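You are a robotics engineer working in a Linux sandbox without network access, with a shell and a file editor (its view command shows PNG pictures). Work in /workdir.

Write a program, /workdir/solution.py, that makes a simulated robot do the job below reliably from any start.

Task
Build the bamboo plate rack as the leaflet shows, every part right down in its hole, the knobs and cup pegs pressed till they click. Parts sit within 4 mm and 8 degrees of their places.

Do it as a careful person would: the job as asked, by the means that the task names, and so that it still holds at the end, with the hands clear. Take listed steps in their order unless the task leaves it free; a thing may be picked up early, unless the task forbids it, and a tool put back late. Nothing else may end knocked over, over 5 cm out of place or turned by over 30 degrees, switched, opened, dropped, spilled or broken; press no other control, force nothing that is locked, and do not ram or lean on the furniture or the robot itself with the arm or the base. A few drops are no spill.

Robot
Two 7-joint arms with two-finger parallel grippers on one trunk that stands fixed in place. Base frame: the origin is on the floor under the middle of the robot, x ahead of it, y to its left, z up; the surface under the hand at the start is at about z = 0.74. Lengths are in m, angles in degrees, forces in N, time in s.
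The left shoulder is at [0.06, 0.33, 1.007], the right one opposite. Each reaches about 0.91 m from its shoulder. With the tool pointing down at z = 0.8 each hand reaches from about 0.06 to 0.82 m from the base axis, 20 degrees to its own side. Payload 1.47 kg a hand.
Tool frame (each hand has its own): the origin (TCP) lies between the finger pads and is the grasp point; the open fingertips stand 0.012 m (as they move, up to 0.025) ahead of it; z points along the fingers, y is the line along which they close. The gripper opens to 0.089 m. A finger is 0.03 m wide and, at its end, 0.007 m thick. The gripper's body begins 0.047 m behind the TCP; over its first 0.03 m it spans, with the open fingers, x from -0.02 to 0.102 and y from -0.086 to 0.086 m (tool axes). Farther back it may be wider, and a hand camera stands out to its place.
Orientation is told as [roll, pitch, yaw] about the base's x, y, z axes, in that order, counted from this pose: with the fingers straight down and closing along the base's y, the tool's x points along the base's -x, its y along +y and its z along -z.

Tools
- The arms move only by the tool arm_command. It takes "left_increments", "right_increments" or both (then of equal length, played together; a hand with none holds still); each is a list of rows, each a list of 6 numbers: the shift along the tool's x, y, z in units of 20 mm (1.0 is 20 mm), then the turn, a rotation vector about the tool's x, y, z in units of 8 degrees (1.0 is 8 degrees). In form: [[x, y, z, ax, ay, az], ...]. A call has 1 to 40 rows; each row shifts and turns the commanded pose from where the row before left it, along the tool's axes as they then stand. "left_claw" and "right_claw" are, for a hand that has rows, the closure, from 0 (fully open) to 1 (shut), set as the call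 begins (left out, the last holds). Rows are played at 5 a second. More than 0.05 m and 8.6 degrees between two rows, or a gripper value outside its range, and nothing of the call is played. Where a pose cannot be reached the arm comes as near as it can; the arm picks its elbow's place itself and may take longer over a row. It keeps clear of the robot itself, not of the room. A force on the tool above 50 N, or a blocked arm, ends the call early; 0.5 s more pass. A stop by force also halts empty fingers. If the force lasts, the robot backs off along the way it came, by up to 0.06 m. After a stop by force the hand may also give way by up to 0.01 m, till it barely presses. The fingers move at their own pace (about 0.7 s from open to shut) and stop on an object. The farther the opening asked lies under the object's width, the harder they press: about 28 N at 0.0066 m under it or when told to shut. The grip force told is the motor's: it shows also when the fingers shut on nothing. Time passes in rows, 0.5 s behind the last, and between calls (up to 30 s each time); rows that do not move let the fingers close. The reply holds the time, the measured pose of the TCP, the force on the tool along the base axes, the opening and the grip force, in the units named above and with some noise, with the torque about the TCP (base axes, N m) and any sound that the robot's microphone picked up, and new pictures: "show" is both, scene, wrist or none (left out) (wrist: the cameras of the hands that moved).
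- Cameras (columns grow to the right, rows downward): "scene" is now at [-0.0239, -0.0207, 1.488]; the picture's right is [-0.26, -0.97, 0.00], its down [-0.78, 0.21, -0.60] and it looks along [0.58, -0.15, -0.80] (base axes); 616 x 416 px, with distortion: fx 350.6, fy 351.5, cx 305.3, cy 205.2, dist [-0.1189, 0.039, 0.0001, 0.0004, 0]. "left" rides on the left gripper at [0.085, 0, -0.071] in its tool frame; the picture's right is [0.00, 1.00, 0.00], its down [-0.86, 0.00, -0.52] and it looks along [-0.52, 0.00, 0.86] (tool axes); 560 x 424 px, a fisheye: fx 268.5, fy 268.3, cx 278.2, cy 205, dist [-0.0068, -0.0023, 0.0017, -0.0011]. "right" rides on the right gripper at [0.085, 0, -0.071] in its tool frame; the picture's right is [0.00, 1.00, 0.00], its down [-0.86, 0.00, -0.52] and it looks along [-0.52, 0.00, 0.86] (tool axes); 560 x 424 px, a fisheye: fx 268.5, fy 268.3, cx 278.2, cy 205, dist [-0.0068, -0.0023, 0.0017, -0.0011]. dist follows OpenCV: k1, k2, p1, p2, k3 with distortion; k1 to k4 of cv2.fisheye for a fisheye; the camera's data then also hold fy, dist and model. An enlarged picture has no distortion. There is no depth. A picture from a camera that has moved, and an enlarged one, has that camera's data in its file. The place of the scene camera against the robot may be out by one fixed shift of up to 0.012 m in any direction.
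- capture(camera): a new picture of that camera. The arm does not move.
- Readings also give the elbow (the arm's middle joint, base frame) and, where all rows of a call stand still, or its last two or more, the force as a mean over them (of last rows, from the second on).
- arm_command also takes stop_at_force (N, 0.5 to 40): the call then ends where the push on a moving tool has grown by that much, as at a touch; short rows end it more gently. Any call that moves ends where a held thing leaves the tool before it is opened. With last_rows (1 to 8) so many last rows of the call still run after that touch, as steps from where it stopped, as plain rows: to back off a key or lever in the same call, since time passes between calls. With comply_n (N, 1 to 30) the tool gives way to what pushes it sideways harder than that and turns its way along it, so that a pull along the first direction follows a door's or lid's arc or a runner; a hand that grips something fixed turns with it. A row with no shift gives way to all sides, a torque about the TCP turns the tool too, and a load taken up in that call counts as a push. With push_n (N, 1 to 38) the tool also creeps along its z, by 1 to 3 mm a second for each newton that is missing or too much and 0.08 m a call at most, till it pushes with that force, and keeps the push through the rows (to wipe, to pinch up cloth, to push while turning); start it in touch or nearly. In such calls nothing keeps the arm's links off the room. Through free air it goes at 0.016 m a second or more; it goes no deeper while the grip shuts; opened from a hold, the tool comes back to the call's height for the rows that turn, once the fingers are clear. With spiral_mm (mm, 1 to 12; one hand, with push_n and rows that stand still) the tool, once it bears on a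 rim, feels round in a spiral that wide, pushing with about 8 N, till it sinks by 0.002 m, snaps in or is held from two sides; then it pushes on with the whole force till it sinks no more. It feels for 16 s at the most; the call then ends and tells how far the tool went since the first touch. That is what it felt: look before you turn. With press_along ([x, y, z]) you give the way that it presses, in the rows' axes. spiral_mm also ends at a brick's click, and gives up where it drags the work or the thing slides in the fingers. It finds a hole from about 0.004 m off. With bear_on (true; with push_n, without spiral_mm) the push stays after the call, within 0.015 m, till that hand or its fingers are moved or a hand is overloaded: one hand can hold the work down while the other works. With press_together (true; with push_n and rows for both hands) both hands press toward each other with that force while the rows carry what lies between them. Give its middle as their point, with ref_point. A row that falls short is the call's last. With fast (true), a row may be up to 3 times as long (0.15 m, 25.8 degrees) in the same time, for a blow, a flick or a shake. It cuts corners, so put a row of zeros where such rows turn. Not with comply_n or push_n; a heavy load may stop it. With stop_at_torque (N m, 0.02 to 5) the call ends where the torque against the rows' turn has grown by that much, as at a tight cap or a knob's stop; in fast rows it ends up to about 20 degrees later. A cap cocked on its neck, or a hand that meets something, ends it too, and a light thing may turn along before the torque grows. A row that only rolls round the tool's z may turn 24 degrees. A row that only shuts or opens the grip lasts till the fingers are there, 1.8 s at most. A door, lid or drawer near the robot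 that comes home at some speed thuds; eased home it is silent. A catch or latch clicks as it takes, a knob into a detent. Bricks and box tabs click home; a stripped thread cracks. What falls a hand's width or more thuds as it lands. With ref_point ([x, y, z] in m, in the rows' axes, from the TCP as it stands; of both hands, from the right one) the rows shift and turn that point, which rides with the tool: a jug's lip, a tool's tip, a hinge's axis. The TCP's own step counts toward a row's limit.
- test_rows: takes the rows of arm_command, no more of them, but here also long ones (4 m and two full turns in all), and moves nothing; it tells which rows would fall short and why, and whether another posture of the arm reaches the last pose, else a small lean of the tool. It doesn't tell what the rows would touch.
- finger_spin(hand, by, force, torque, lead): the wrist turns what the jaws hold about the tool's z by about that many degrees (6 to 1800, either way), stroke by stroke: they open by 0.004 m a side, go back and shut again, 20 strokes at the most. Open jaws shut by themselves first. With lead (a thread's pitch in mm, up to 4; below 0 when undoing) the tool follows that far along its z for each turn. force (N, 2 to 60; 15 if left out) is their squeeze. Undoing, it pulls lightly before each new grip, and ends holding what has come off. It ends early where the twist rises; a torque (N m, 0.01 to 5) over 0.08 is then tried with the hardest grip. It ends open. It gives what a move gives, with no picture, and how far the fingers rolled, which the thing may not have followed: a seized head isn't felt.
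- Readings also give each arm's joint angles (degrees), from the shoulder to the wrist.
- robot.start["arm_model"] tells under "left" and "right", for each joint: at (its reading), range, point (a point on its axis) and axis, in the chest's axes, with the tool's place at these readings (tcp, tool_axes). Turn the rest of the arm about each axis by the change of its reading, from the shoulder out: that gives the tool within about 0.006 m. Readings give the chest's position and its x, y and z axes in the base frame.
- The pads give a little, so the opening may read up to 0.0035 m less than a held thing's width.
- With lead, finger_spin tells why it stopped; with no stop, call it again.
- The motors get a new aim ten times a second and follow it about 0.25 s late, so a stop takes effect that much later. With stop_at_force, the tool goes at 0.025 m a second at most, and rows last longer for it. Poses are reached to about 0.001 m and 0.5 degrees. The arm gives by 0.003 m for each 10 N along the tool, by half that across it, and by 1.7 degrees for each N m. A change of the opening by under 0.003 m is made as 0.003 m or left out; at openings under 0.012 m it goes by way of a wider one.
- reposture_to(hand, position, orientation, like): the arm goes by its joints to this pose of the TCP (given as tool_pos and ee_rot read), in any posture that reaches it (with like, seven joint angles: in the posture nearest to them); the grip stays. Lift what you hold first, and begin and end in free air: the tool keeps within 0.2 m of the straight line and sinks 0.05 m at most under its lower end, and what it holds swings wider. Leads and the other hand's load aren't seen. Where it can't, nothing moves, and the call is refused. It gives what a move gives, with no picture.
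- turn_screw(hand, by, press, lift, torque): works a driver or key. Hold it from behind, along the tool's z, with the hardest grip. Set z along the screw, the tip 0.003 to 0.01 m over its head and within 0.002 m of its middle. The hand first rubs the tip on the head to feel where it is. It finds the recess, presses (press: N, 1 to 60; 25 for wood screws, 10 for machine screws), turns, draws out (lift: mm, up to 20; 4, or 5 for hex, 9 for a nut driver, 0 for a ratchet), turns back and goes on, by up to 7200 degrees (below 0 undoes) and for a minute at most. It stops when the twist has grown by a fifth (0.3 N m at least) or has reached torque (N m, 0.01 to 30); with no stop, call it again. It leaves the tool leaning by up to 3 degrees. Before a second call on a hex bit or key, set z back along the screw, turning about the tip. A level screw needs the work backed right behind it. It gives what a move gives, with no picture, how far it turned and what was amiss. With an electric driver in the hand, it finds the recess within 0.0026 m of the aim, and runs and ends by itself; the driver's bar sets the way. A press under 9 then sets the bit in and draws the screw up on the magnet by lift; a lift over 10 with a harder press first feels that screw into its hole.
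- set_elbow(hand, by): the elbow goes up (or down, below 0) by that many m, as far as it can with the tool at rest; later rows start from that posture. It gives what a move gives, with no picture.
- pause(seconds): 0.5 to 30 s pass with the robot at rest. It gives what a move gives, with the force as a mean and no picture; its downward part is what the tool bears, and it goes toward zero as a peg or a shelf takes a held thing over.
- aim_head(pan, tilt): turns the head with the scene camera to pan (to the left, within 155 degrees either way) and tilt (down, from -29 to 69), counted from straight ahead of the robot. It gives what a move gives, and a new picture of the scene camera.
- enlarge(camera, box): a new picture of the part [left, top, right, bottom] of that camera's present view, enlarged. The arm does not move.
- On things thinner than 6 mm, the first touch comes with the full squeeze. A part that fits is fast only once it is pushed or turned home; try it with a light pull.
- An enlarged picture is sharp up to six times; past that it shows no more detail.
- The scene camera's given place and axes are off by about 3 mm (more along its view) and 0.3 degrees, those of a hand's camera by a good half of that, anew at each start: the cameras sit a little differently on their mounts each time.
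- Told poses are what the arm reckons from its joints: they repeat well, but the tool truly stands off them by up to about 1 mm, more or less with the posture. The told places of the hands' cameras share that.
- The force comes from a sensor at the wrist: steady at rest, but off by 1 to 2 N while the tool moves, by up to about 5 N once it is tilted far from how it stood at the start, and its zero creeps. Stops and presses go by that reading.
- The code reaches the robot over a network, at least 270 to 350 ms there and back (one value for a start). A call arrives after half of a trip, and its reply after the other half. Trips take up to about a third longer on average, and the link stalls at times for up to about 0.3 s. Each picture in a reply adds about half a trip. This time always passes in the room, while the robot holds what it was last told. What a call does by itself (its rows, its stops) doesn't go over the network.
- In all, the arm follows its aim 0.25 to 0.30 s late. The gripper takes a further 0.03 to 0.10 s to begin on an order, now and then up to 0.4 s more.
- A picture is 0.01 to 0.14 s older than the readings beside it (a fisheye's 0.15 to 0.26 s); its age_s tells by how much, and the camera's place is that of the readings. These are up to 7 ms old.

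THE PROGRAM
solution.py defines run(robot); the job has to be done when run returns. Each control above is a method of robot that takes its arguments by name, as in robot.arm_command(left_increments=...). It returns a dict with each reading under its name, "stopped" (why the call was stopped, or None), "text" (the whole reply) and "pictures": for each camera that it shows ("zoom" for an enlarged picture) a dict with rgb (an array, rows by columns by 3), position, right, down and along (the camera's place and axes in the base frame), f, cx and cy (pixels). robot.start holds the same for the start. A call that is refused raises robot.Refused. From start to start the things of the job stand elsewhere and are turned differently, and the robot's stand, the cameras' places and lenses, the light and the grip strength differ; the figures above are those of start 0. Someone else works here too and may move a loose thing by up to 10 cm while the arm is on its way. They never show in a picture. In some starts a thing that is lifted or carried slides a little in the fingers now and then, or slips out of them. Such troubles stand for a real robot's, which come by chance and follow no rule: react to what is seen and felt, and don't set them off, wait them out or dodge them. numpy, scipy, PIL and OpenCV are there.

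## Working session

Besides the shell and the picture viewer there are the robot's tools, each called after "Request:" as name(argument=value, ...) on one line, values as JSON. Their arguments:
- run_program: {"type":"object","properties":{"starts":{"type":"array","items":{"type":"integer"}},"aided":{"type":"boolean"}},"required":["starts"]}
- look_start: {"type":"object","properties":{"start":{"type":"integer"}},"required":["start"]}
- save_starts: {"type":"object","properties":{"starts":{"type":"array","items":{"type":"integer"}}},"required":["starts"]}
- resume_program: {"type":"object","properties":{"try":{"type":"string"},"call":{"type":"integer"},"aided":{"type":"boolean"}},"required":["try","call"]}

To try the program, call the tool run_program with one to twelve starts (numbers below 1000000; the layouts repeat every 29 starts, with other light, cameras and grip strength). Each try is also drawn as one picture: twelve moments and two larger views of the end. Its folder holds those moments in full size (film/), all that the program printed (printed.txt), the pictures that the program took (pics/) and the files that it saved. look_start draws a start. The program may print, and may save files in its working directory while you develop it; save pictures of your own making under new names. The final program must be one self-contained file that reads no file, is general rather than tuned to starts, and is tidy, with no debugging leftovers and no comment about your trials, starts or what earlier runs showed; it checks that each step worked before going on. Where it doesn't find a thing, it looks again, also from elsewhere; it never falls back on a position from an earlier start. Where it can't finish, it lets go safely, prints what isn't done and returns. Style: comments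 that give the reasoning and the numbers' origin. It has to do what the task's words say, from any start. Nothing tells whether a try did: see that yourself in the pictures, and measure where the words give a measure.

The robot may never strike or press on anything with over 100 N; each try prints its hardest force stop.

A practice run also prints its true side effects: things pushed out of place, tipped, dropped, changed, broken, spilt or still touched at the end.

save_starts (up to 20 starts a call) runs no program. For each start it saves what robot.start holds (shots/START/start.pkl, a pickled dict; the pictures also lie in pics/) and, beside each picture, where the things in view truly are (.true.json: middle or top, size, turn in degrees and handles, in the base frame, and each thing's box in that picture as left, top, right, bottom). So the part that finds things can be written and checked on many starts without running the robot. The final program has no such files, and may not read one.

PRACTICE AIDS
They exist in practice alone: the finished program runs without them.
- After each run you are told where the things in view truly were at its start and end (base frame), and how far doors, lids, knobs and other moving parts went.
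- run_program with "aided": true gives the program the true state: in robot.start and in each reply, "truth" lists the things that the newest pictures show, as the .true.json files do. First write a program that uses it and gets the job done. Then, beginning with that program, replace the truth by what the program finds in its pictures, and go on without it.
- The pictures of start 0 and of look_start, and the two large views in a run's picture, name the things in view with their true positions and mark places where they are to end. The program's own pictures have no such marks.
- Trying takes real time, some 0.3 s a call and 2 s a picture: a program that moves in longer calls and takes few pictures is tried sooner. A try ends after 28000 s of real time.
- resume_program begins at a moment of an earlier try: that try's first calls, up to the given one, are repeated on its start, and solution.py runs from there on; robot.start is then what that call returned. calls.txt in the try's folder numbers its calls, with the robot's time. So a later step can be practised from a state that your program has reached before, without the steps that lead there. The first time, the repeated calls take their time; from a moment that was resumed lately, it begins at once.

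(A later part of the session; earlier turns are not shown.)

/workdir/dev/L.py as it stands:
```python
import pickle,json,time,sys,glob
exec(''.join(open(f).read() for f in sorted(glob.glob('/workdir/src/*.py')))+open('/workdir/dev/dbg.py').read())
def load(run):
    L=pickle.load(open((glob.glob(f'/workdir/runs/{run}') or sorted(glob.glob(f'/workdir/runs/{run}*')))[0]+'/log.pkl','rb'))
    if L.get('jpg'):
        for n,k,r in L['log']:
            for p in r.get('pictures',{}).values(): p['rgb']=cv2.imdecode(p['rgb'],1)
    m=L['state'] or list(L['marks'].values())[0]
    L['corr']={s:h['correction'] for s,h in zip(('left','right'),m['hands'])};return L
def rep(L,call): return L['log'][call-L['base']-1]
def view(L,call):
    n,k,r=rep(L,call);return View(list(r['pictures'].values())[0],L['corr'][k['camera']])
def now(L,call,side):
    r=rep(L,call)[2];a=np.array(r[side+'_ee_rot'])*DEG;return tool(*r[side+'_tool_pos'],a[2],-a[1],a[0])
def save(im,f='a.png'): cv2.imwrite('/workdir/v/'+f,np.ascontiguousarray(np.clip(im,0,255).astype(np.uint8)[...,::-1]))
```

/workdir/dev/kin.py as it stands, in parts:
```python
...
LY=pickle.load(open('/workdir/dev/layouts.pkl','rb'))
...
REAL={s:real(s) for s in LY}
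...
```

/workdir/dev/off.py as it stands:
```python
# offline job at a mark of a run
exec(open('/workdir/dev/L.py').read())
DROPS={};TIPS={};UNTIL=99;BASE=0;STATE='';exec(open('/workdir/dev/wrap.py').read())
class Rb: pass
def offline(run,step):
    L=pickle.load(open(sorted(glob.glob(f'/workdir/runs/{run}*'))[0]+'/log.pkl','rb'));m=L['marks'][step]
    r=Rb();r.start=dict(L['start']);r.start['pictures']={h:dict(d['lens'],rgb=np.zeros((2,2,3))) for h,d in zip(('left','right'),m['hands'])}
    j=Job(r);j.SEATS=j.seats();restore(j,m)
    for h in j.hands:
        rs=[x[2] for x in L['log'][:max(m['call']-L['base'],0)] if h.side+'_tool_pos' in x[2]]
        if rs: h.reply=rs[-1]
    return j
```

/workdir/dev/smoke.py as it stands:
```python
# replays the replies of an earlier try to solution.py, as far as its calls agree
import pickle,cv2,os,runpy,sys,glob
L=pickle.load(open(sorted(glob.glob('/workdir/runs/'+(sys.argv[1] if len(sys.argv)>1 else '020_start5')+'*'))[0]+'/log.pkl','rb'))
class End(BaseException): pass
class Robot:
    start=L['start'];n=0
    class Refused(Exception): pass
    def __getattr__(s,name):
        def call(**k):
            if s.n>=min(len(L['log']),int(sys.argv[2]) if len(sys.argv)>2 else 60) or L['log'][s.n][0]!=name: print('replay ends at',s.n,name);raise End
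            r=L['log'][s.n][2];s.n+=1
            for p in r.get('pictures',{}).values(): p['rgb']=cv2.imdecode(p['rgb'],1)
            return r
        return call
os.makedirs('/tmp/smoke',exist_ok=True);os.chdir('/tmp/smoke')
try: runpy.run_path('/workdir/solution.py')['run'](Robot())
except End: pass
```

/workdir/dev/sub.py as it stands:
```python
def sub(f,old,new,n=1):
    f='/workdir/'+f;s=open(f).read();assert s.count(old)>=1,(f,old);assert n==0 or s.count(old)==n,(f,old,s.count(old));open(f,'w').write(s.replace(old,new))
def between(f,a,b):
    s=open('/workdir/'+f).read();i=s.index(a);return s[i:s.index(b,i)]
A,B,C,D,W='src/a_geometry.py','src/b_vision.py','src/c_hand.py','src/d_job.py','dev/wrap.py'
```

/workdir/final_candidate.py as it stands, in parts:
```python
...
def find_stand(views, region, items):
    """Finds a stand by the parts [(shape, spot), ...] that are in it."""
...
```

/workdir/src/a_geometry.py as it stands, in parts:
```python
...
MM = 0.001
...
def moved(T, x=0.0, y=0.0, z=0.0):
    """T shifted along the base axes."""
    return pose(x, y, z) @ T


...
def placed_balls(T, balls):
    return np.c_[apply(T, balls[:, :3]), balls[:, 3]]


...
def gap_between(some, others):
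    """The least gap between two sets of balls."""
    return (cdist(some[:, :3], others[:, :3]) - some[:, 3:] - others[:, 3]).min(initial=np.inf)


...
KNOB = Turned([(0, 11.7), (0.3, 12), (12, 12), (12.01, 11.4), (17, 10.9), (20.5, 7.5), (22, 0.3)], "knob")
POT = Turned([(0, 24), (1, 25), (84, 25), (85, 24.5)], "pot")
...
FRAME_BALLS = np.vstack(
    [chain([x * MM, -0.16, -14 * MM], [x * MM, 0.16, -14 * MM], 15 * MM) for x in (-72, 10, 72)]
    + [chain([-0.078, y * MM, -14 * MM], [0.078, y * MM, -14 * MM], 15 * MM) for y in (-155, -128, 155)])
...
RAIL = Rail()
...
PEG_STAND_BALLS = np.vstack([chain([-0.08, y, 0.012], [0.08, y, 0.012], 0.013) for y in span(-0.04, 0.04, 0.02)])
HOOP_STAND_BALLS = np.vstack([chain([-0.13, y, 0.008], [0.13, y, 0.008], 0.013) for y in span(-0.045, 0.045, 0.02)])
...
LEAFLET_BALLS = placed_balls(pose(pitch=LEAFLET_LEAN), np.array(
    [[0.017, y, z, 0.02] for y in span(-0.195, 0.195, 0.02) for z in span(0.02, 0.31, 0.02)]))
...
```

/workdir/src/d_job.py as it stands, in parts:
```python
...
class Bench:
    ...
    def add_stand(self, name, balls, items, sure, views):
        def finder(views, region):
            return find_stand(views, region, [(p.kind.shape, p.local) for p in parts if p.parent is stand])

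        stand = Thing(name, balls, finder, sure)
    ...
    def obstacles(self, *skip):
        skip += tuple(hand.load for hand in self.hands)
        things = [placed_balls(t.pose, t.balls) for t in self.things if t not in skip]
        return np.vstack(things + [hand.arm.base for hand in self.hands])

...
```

Request:
run_program(starts=[20,22,27,23])

```text
start 20: the program ran to its end; ended at 1200 s after 559 calls; force stops 0; side effects: none; picture: runs/047_start20/film.png
truly, at the start (base frame, m): plate rack frame middle [0.643, 0.042, 0.758], turned -91.0 degrees; plate hoop middle [0.514, 0.336, 0.791], turned -4.0 degrees; plate hoop middle [0.554, 0.333, 0.791], turned -4.0 degrees; plate hoop middle [0.593, 0.33, 0.791], turned -4.0 degrees; plate hoop middle [0.633, 0.327, 0.791], turned -4.0 degrees; plate hoop middle [0.673, 0.324, 0.791], turned -4.0 degrees; plate hoop middle [0.713, 0.321, 0.791], turned -4.0 degrees; plate hoop middle [0.753, 0.318, 0.791], turned -4.0 degrees; cup rail middle [0.481, -0.016, 0.748], turned 99.0 degrees; rack post middle [0.701, -0.184, 0.813], turned -89.0 degrees; rack post middle [0.703, -0.244, 0.813], turned -89.0 degrees; spoon pot middle [0.648, -0.328, 0.782], turned -61.0 degrees; post knob middle [0.484, -0.233, 0.751], turned -111.0 degrees; post knob middle [0.559, -0.336, 0.751], turned -7.0 degrees; cup peg middle [0.642, -0.185, 0.787], turned -89.0 degrees; cup peg middle [0.643, -0.245, 0.787], turned -89.0 degrees
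truly, at the end (base frame, m): plate rack frame middle [0.643, 0.042, 0.758], turned -91.0 degrees; plate hoop middle [0.611, -0.027, 0.807], turned -91.0 degrees; plate hoop middle [0.613, 0.009, 0.807], turned -91.0 degrees; plate hoop middle [0.613, 0.045, 0.807], turned -91.0 degrees; plate hoop middle [0.615, 0.081, 0.807], turned 89.0 degrees; plate hoop middle [0.615, 0.117, 0.807], turned 89.0 degrees; plate hoop middle [0.616, 0.153, 0.807], turned -91.0 degrees; plate hoop middle [0.617, 0.189, 0.807], turned -91.0 degrees; cup rail middle [0.715, 0.04, 0.876], turned 89.0 degrees; rack post middle [0.719, 0.19, 0.825], turned -92.0 degrees; rack post middle [0.711, -0.11, 0.825], turned -78.0 degrees; spoon pot middle [0.611, -0.085, 0.802], turned -79.0 degrees; post knob middle [0.719, 0.19, 0.895], turned -79.0 degrees; post knob middle [0.711, -0.11, 0.895], turned 0.0 degrees; cup peg middle [0.713, -0.053, 0.911], turned -91.0 degrees; cup peg middle [0.715, 0.009, 0.911], turned -92.0 degrees
Trying again: the post is handed over.
Trying again: the knob is handed over.
Trying again: the cup peg is handed over.
Trying again: the pot is handed over.
The rack is built.
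aside fpost0 aside fknob0 aside f peg0 sphoop17/19s pushhoop sphoop15/4s aside fpot0 t=1200

start 22: the program ran to its end; ended at 1098 s after 528 calls; force stops 0; side effects: none; picture: runs/047_start22/film.png
truly, at the start (base frame, m): plate rack frame middle [0.531, -0.051, 0.758], turned -85.0 degrees; plate hoop middle [0.496, 0.216, 0.791], turned -3.0 degrees; plate hoop middle [0.535, 0.214, 0.791], turned -3.0 degrees; plate hoop middle [0.575, 0.212, 0.791], turned -3.0 degrees; plate hoop middle [0.615, 0.21, 0.791], turned -3.0 degrees; plate hoop middle [0.655, 0.208, 0.791], turned -3.0 degrees; plate hoop middle [0.695, 0.207, 0.791], turned -3.0 degrees; plate hoop middle [0.735, 0.205, 0.791], turned -3.0 degrees; cup rail middle [0.357, -0.001, 0.748], turned -85.0 degrees; rack post middle [0.587, -0.323, 0.813], turned -84.0 degrees; rack post middle [0.592, -0.383, 0.813], turned -84.0 degrees; spoon pot middle [0.458, -0.516, 0.782], turned -172.0 degrees; post knob middle [0.35, -0.305, 0.751], turned -97.0 degrees; post knob middle [0.44, -0.265, 0.751], turned -86.0 degrees; cup peg middle [0.527, -0.329, 0.787], turned -84.0 degrees; cup peg middle [0.533, -0.389, 0.787], turned -84.0 degrees
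truly, at the end (base frame, m): plate rack frame middle [0.531, -0.051, 0.758], turned -85.0 degrees; plate hoop middle [0.507, -0.123, 0.807], turned -85.0 degrees; plate hoop middle [0.503, -0.087, 0.807], turned -85.0 degrees; plate hoop middle [0.501, -0.051, 0.807], turned -85.0 degrees; plate hoop middle [0.498, -0.016, 0.807], turned -85.0 degrees; plate hoop middle [0.496, 0.02, 0.807], turned -85.0 degrees; plate hoop middle [0.493, 0.056, 0.807], turned -85.0 degrees; plate hoop middle [0.49, 0.092, 0.807], turned -85.0 degrees; cup rail middle [0.603, -0.046, 0.876], turned -85.0 degrees; rack post middle [0.591, 0.104, 0.825], turned -41.0 degrees; rack post middle [0.614, -0.196, 0.825], turned 68.0 degrees; spoon pot middle [0.512, -0.181, 0.802], turned -166.0 degrees; post knob middle [0.614, -0.196, 0.895], turned -149.0 degrees; post knob middle [0.591, 0.104, 0.895], turned 9.0 degrees; cup peg middle [0.61, -0.139, 0.911], turned 19.0 degrees; cup peg middle [0.605, -0.077, 0.911], turned 35.0 degrees
Trying again: the post is handed over.
Trying again: the knob is handed over.
Trying again: the cup peg is handed over.
Trying again: the pot is handed over.
The rack is built.
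aside fpost0 aside fknob0 aside f peg0 sphoop16/5s aside fpot0 t=1098

start 27: the program ran to its end; ended at 1236 s after 567 calls; force stops 0; side effects: none; picture: runs/047_start27/film.png
truly, at the start (base frame, m): plate rack frame middle [0.62, 0.02, 0.758], turned -86.0 degrees; plate hoop middle [0.517, 0.321, 0.791], turned 0.0 degrees; plate hoop middle [0.557, 0.321, 0.791], turned 0.0 degrees; plate hoop middle [0.597, 0.321, 0.791], turned 0.0 degrees; plate hoop middle [0.637, 0.322, 0.791], turned 0.0 degrees; plate hoop middle [0.677, 0.322, 0.791], turned 0.0 degrees; plate hoop middle [0.717, 0.322, 0.791], turned 0.0 degrees; plate hoop middle [0.757, 0.322, 0.791], turned 0.0 degrees; cup rail middle [0.435, 0.084, 0.748], turned -90.0 degrees; rack post middle [0.685, -0.253, 0.813], turned -91.0 degrees; rack post middle [0.684, -0.313, 0.813], turned -91.0 degrees; spoon pot middle [0.532, -0.431, 0.782], turned 67.0 degrees; post knob middle [0.443, -0.13, 0.751], turned 180.0 degrees; post knob middle [0.466, -0.235, 0.751], turned 12.0 degrees; cup peg middle [0.625, -0.252, 0.787], turned -91.0 degrees; cup peg middle [0.624, -0.312, 0.787], turned -91.0 degrees
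truly, at the end (base frame, m): plate rack frame middle [0.62, 0.02, 0.758], turned -86.0 degrees; plate hoop middle [0.595, -0.051, 0.807], turned -86.0 degrees; plate hoop middle [0.593, -0.015, 0.807], turned -86.0 degrees; plate hoop middle [0.591, 0.02, 0.807], turned -86.0 degrees; plate hoop middle [0.588, 0.056, 0.807], turned -86.0 degrees; plate hoop middle [0.586, 0.092, 0.807], turned -86.0 degrees; plate hoop middle [0.583, 0.128, 0.807], turned -86.0 degrees; plate hoop middle [0.581, 0.164, 0.807], turned -87.0 degrees; cup rail middle [0.692, 0.024, 0.876], turned -86.0 degrees; rack post middle [0.702, -0.125, 0.825], turned -25.0 degrees; rack post middle [0.682, 0.174, 0.825], turned -109.0 degrees; spoon pot middle [0.598, -0.109, 0.802], turned 167.0 degrees; post knob middle [0.682, 0.174, 0.895], turned -146.0 degrees; post knob middle [0.702, -0.125, 0.895], turned 138.0 degrees; cup peg middle [0.694, -0.007, 0.911], turned -99.0 degrees; cup peg middle [0.698, -0.069, 0.911], turned -100.0 degrees
Trying again: the post is handed over.
Trying again: the knob is handed over.
Trying again: the cup peg is handed over.
Trying again: the pot is handed over.
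The rack is built.
aside fpost0 aside fknob0 aside f peg0 sphoop18/20s pushhoop aside fpot0 t=1236

start 23: the program ran to its end; ended at 1081 s after 525 calls; force stops 0; side effects: none; picture: runs/047_start23/film.png
truly, at the start (base frame, m): plate rack frame middle [0.434, 0.035, 0.758], turned -89.0 degrees; plate hoop middle [0.351, 0.325, 0.791], turned -4.0 degrees; plate hoop middle [0.391, 0.322, 0.791], turned -4.0 degrees; plate hoop middle [0.431, 0.32, 0.791], turned -4.0 degrees; plate hoop middle [0.471, 0.317, 0.791], turned -4.0 degrees; plate hoop middle [0.511, 0.315, 0.791], turned -4.0 degrees; plate hoop middle [0.551, 0.312, 0.791], turned -4.0 degrees; plate hoop middle [0.59, 0.31, 0.791], turned -4.0 degrees; cup rail middle [0.284, -0.002, 0.748], turned -93.0 degrees; rack post middle [0.515, -0.211, 0.813], turned -80.0 degrees; rack post middle [0.526, -0.27, 0.813], turned -80.0 degrees; spoon pot middle [0.42, -0.389, 0.782], turned 142.0 degrees; post knob middle [0.319, -0.223, 0.751], turned 52.0 degrees; post knob middle [0.256, -0.25, 0.751], turned 54.0 degrees; cup peg middle [0.456, -0.222, 0.787], turned -80.0 degrees; cup peg middle [0.467, -0.281, 0.787], turned -80.0 degrees
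truly, at the end (base frame, m): plate rack frame middle [0.434, 0.035, 0.758], turned -89.0 degrees; plate hoop middle [0.405, 0.001, 0.807], turned 91.0 degrees; plate hoop middle [0.405, -0.038, 0.807], turned 91.0 degrees; plate hoop middle [0.404, 0.036, 0.807], turned -89.0 degrees; plate hoop middle [0.403, 0.072, 0.807], turned -89.0 degrees; plate hoop middle [0.403, 0.108, 0.807], turned -89.0 degrees; plate hoop middle [0.402, 0.144, 0.807], turned -89.0 degrees; plate hoop middle [0.402, 0.18, 0.807], turned -89.0 degrees; cup rail middle [0.506, 0.035, 0.876], turned -89.0 degrees; rack post middle [0.509, -0.114, 0.825], turned -59.0 degrees; rack post middle [0.503, 0.186, 0.825], turned -58.0 degrees; spoon pot middle [0.407, -0.094, 0.802], turned -66.0 degrees; post knob middle [0.503, 0.186, 0.895], turned -67.0 degrees; post knob middle [0.509, -0.114, 0.895], turned -152.0 degrees; cup peg middle [0.506, 0.066, 0.911], turned -88.0 degrees; cup peg middle [0.508, -0.058, 0.911], turned 32.0 degrees
Trying again: the post is handed over.
Trying again: the knob is handed over.
Trying again: the cup peg is handed over.
Trying again: the pot is handed over.
The rack is built.
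aside fpost0 aside fknob0 aside f peg0 aside fpot0 t=1081
```

```bash
cd /workdir && cp -r src src_old9; (python3 dev/kin.py real 0 1 2 4 5 6 7 8 10 11 12 > /tmp/k1 2>&1 &) ; (python3 dev/kin.py real 13 14 15 16 17 18 19 21 24 25 26 28 > /tmp/k2 2>&1 &); grep -n "====\|TROUBLE\|fallen\|_sight\|righting\|_stands" runs/044_start66/trace.txt | sed -n '/step 5/,/step 9/p' | cut -c1-140 | cut -d: -f2-; python3 -c "
import cv2,glob
a=cv2.imread(sorted(glob.glob('runs/044_start66/film/11*'))[0]);cv2.imwrite('v/a.png',cv2.resize(a[30:290,130:520],None,fx=2,fy=2,interpolation=cv2.INTER_CUBIC))"
```

```text
==== step 5 cup peg call 168
    fit_172_33_sight wood [-0.05 1.51 -0.02 | 0.02 -0.06 -0.00] sup 1.00 sw 0.00 n=236
    fit_195_36_stands wood [-0.08 0.14 -0.12 | 0.02 -0.03 0.00] sup 0.94 sw -0.00 n=232
==== step 6 cup peg call 195
    fit_199_37_sight wood [0.90 0.14 0.01 | 0.04 -0.05 0.00] sup 1.00 sw 0.01 n=236
    fit_221_40_stands wood [0.09 -0.12 -0.31 | 0.05 -0.06 0.00] sup 0.73 sw -0.03 n=181
==== step 7 cup peg call 221
    fit_225_41_sight wood [-0.55 -0.97 0.00 | 0.04 -0.05 -0.00] sup 1.00 sw 0.01 n=229
!!!! TROUBLE the cup peg has slipped out of the fingers
   fallen 2 [0.4876, -0.2913, 0.7673] lean 90 c[81, 81, 80] s0.99
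   righting right cost 8.1 lean at take 45 stop [ 0.365 -0.038  0.74 ] 0
   fallen 15 [0.366, -0.0376, 0.778] lean 0 c[77, 78, 77] s0.99
    fit_268_42_sight wood [-0.39 0.26 -0.11 | 0.11 -0.09 0.00] sup 0.99 sw 0.00 n=276
    fit_288_45_stands wood [-0.04 -0.29 -0.25 | 0.12 -0.13 0.00] sup 0.90 sw 0.02 n=233
==== step 8 cup peg call 288
    fit_292_46_sight wood [2.87 0.95 0.01 | -0.01 0.01 -0.00] sup 0.13 sw 0.11 n=31
!!!! TROUBLE the cup peg isn't where it was
!!!! TROUBLE no hand reaches both a cup peg and its seat
   fallen 15 [0.5203, -0.2866, 0.7882] lean 19 c[78, 76, 74] s0.97
   fallen 16 [0.5202, -0.2869, 0.7884] lean 18 c[77, 78, 77] s0.92
    fit_325_47_sight wood [-0.08 0.13 -0.04 | -0.08 -0.12 0.00] sup 0.86 sw -0.04 n=230
    fit_346_50_stands wood [0.17 0.09 -0.05 | 0.06 0.13 0.00] sup 0.85 sw -0.01 n=209
==== step 9 hoop call 346
```

View /workdir/v/a.png

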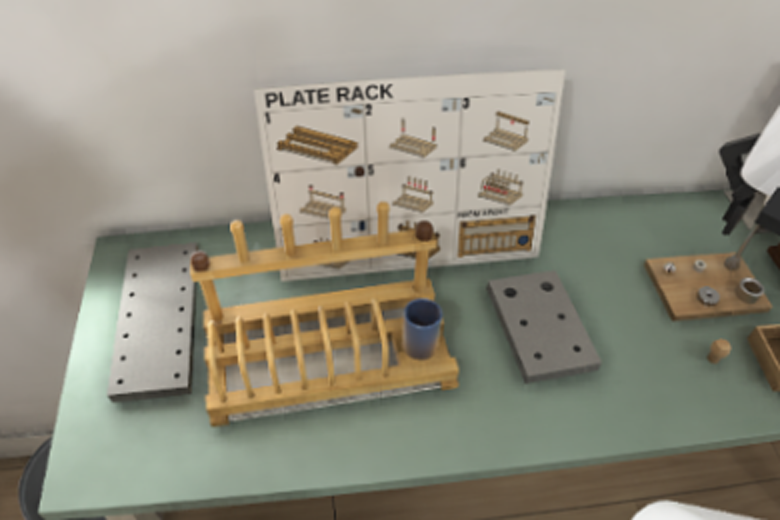

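```bash
cd /workdir && python3 - <<'E'
exec(open('/workdir/dev/sub.py').read())
sub(D,'''            return find_stand(views, region, [(p.kind.shape, p.local) for p in parts if p.parent is stand])
''','''            own = [part for part in parts if part.parent is stand]
            score, T = find_stand(views, region, [(part.kind.shape, part.local) for part in own])
            # The rack, or its picture on the leaflet, may pass for a last part, but no stand fits there.
            others = self.obstacles(stand, self.wall, *own)
            return score * (gap_between(placed_balls(T, balls), others) > -15 * MM), T
''')
E
cat > dev/t44.py <<'E'
import sys;sys.argv=sys.argv[:1]
exec(open('/workdir/dev/kin.py').read())
B={'frame':FRAME_BALLS,'leaflet':LEAFLET_BALLS,'hoop stand':HOOP_STAND_BALLS,'peg stand':PEG_STAND_BALLS,'cup rail':RAIL.balls,'pot':POT.balls,'knob':KNOB.balls}
for n in ('hoop stand','peg stand'):
    print(n,[round(min(gap_between(placed_balls(l[n][0],B[n]),placed_balls(T,B[k])) for k in l if k!=n for T in l[k])/MM) for s,l in sorted(REAL.items()) if s in LY])
l=REAL[8];print(gap_between(placed_balls(moved(l['peg stand'][0],.126,.07),PEG_STAND_BALLS),placed_balls(l['leaflet'][0],LEAFLET_BALLS))/MM)
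E
python3 dev/t44.py; sleep 500; cat /tmp/k1 /tmp/k2 | cut -c1-100
```

```text
hoop stand [31, 19, 57, 66, 38, 76, 64, 62, 16, 57, 63, 51, 19, 29, 48, 46, 25, 29, 93, 60, 46, 26]
peg stand [13, 34, 23, 25, 27, 20, 21, 33, 31, 22, 23, 34, 28, 34, 26, 18, 32, 37, 19, 44, 25, 37]
-29.289577027880345
0 ok   F 0.497 -0.094 1 worst (1.0, 8) [] 71s
1 ok   F 0.475 -0.017 3 worst (1.0, 8) [] 70s
2 ok   F 0.546 -0.121 1 worst (1.0, 8) [] 71s
4 ok   F 0.525 -0.104 7 worst (1.0, 8) [] 68s
5 ok   F 0.544 -0.031 5 worst (1.0, 8) [] 68s
6 ok   F 0.541 -0.033 -6 worst (1.0, 8) [] 74s
7 ok   F 0.593 0.023 -3 worst (2.4, 5) [] 70s
13 ok   F 0.592 -0.025 -8 worst (1.8, 5) [] 69s
14 ok   F 0.564 -0.097 -7 worst (1.0, 8) [] 70s
15 ok   F 0.509 0.028 -6 worst (1.5, 3) [] 70s
16 ok   F 0.483 -0.001 13 worst (1.0, 8) [] 67s
17 ok   F 0.534 -0.056 11 worst (1.0, 8) [] 70s
18 ok   F 0.511 -0.033 1 worst (1.0, 8) [] 73s
19 ok   F 0.501 0.046 6 worst (1.3, 5) [] 69s
```

```bash
cd /workdir && sleep 240; cat /tmp/k1 /tmp/k2 | grep -c "ok   .*\[\]"; cat /tmp/k1 /tmp/k2 | grep -v "ok   .*\[\]"; pgrep -f kin.py | wc -l; awk 'length>120 {print FILENAME": "FNR}' src/*.py; python3 build.py && python3 dev/smoke.py 2>&1 | tail -2
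```

```text
22
1
replay ends at 40 arm_command
 t=80
```

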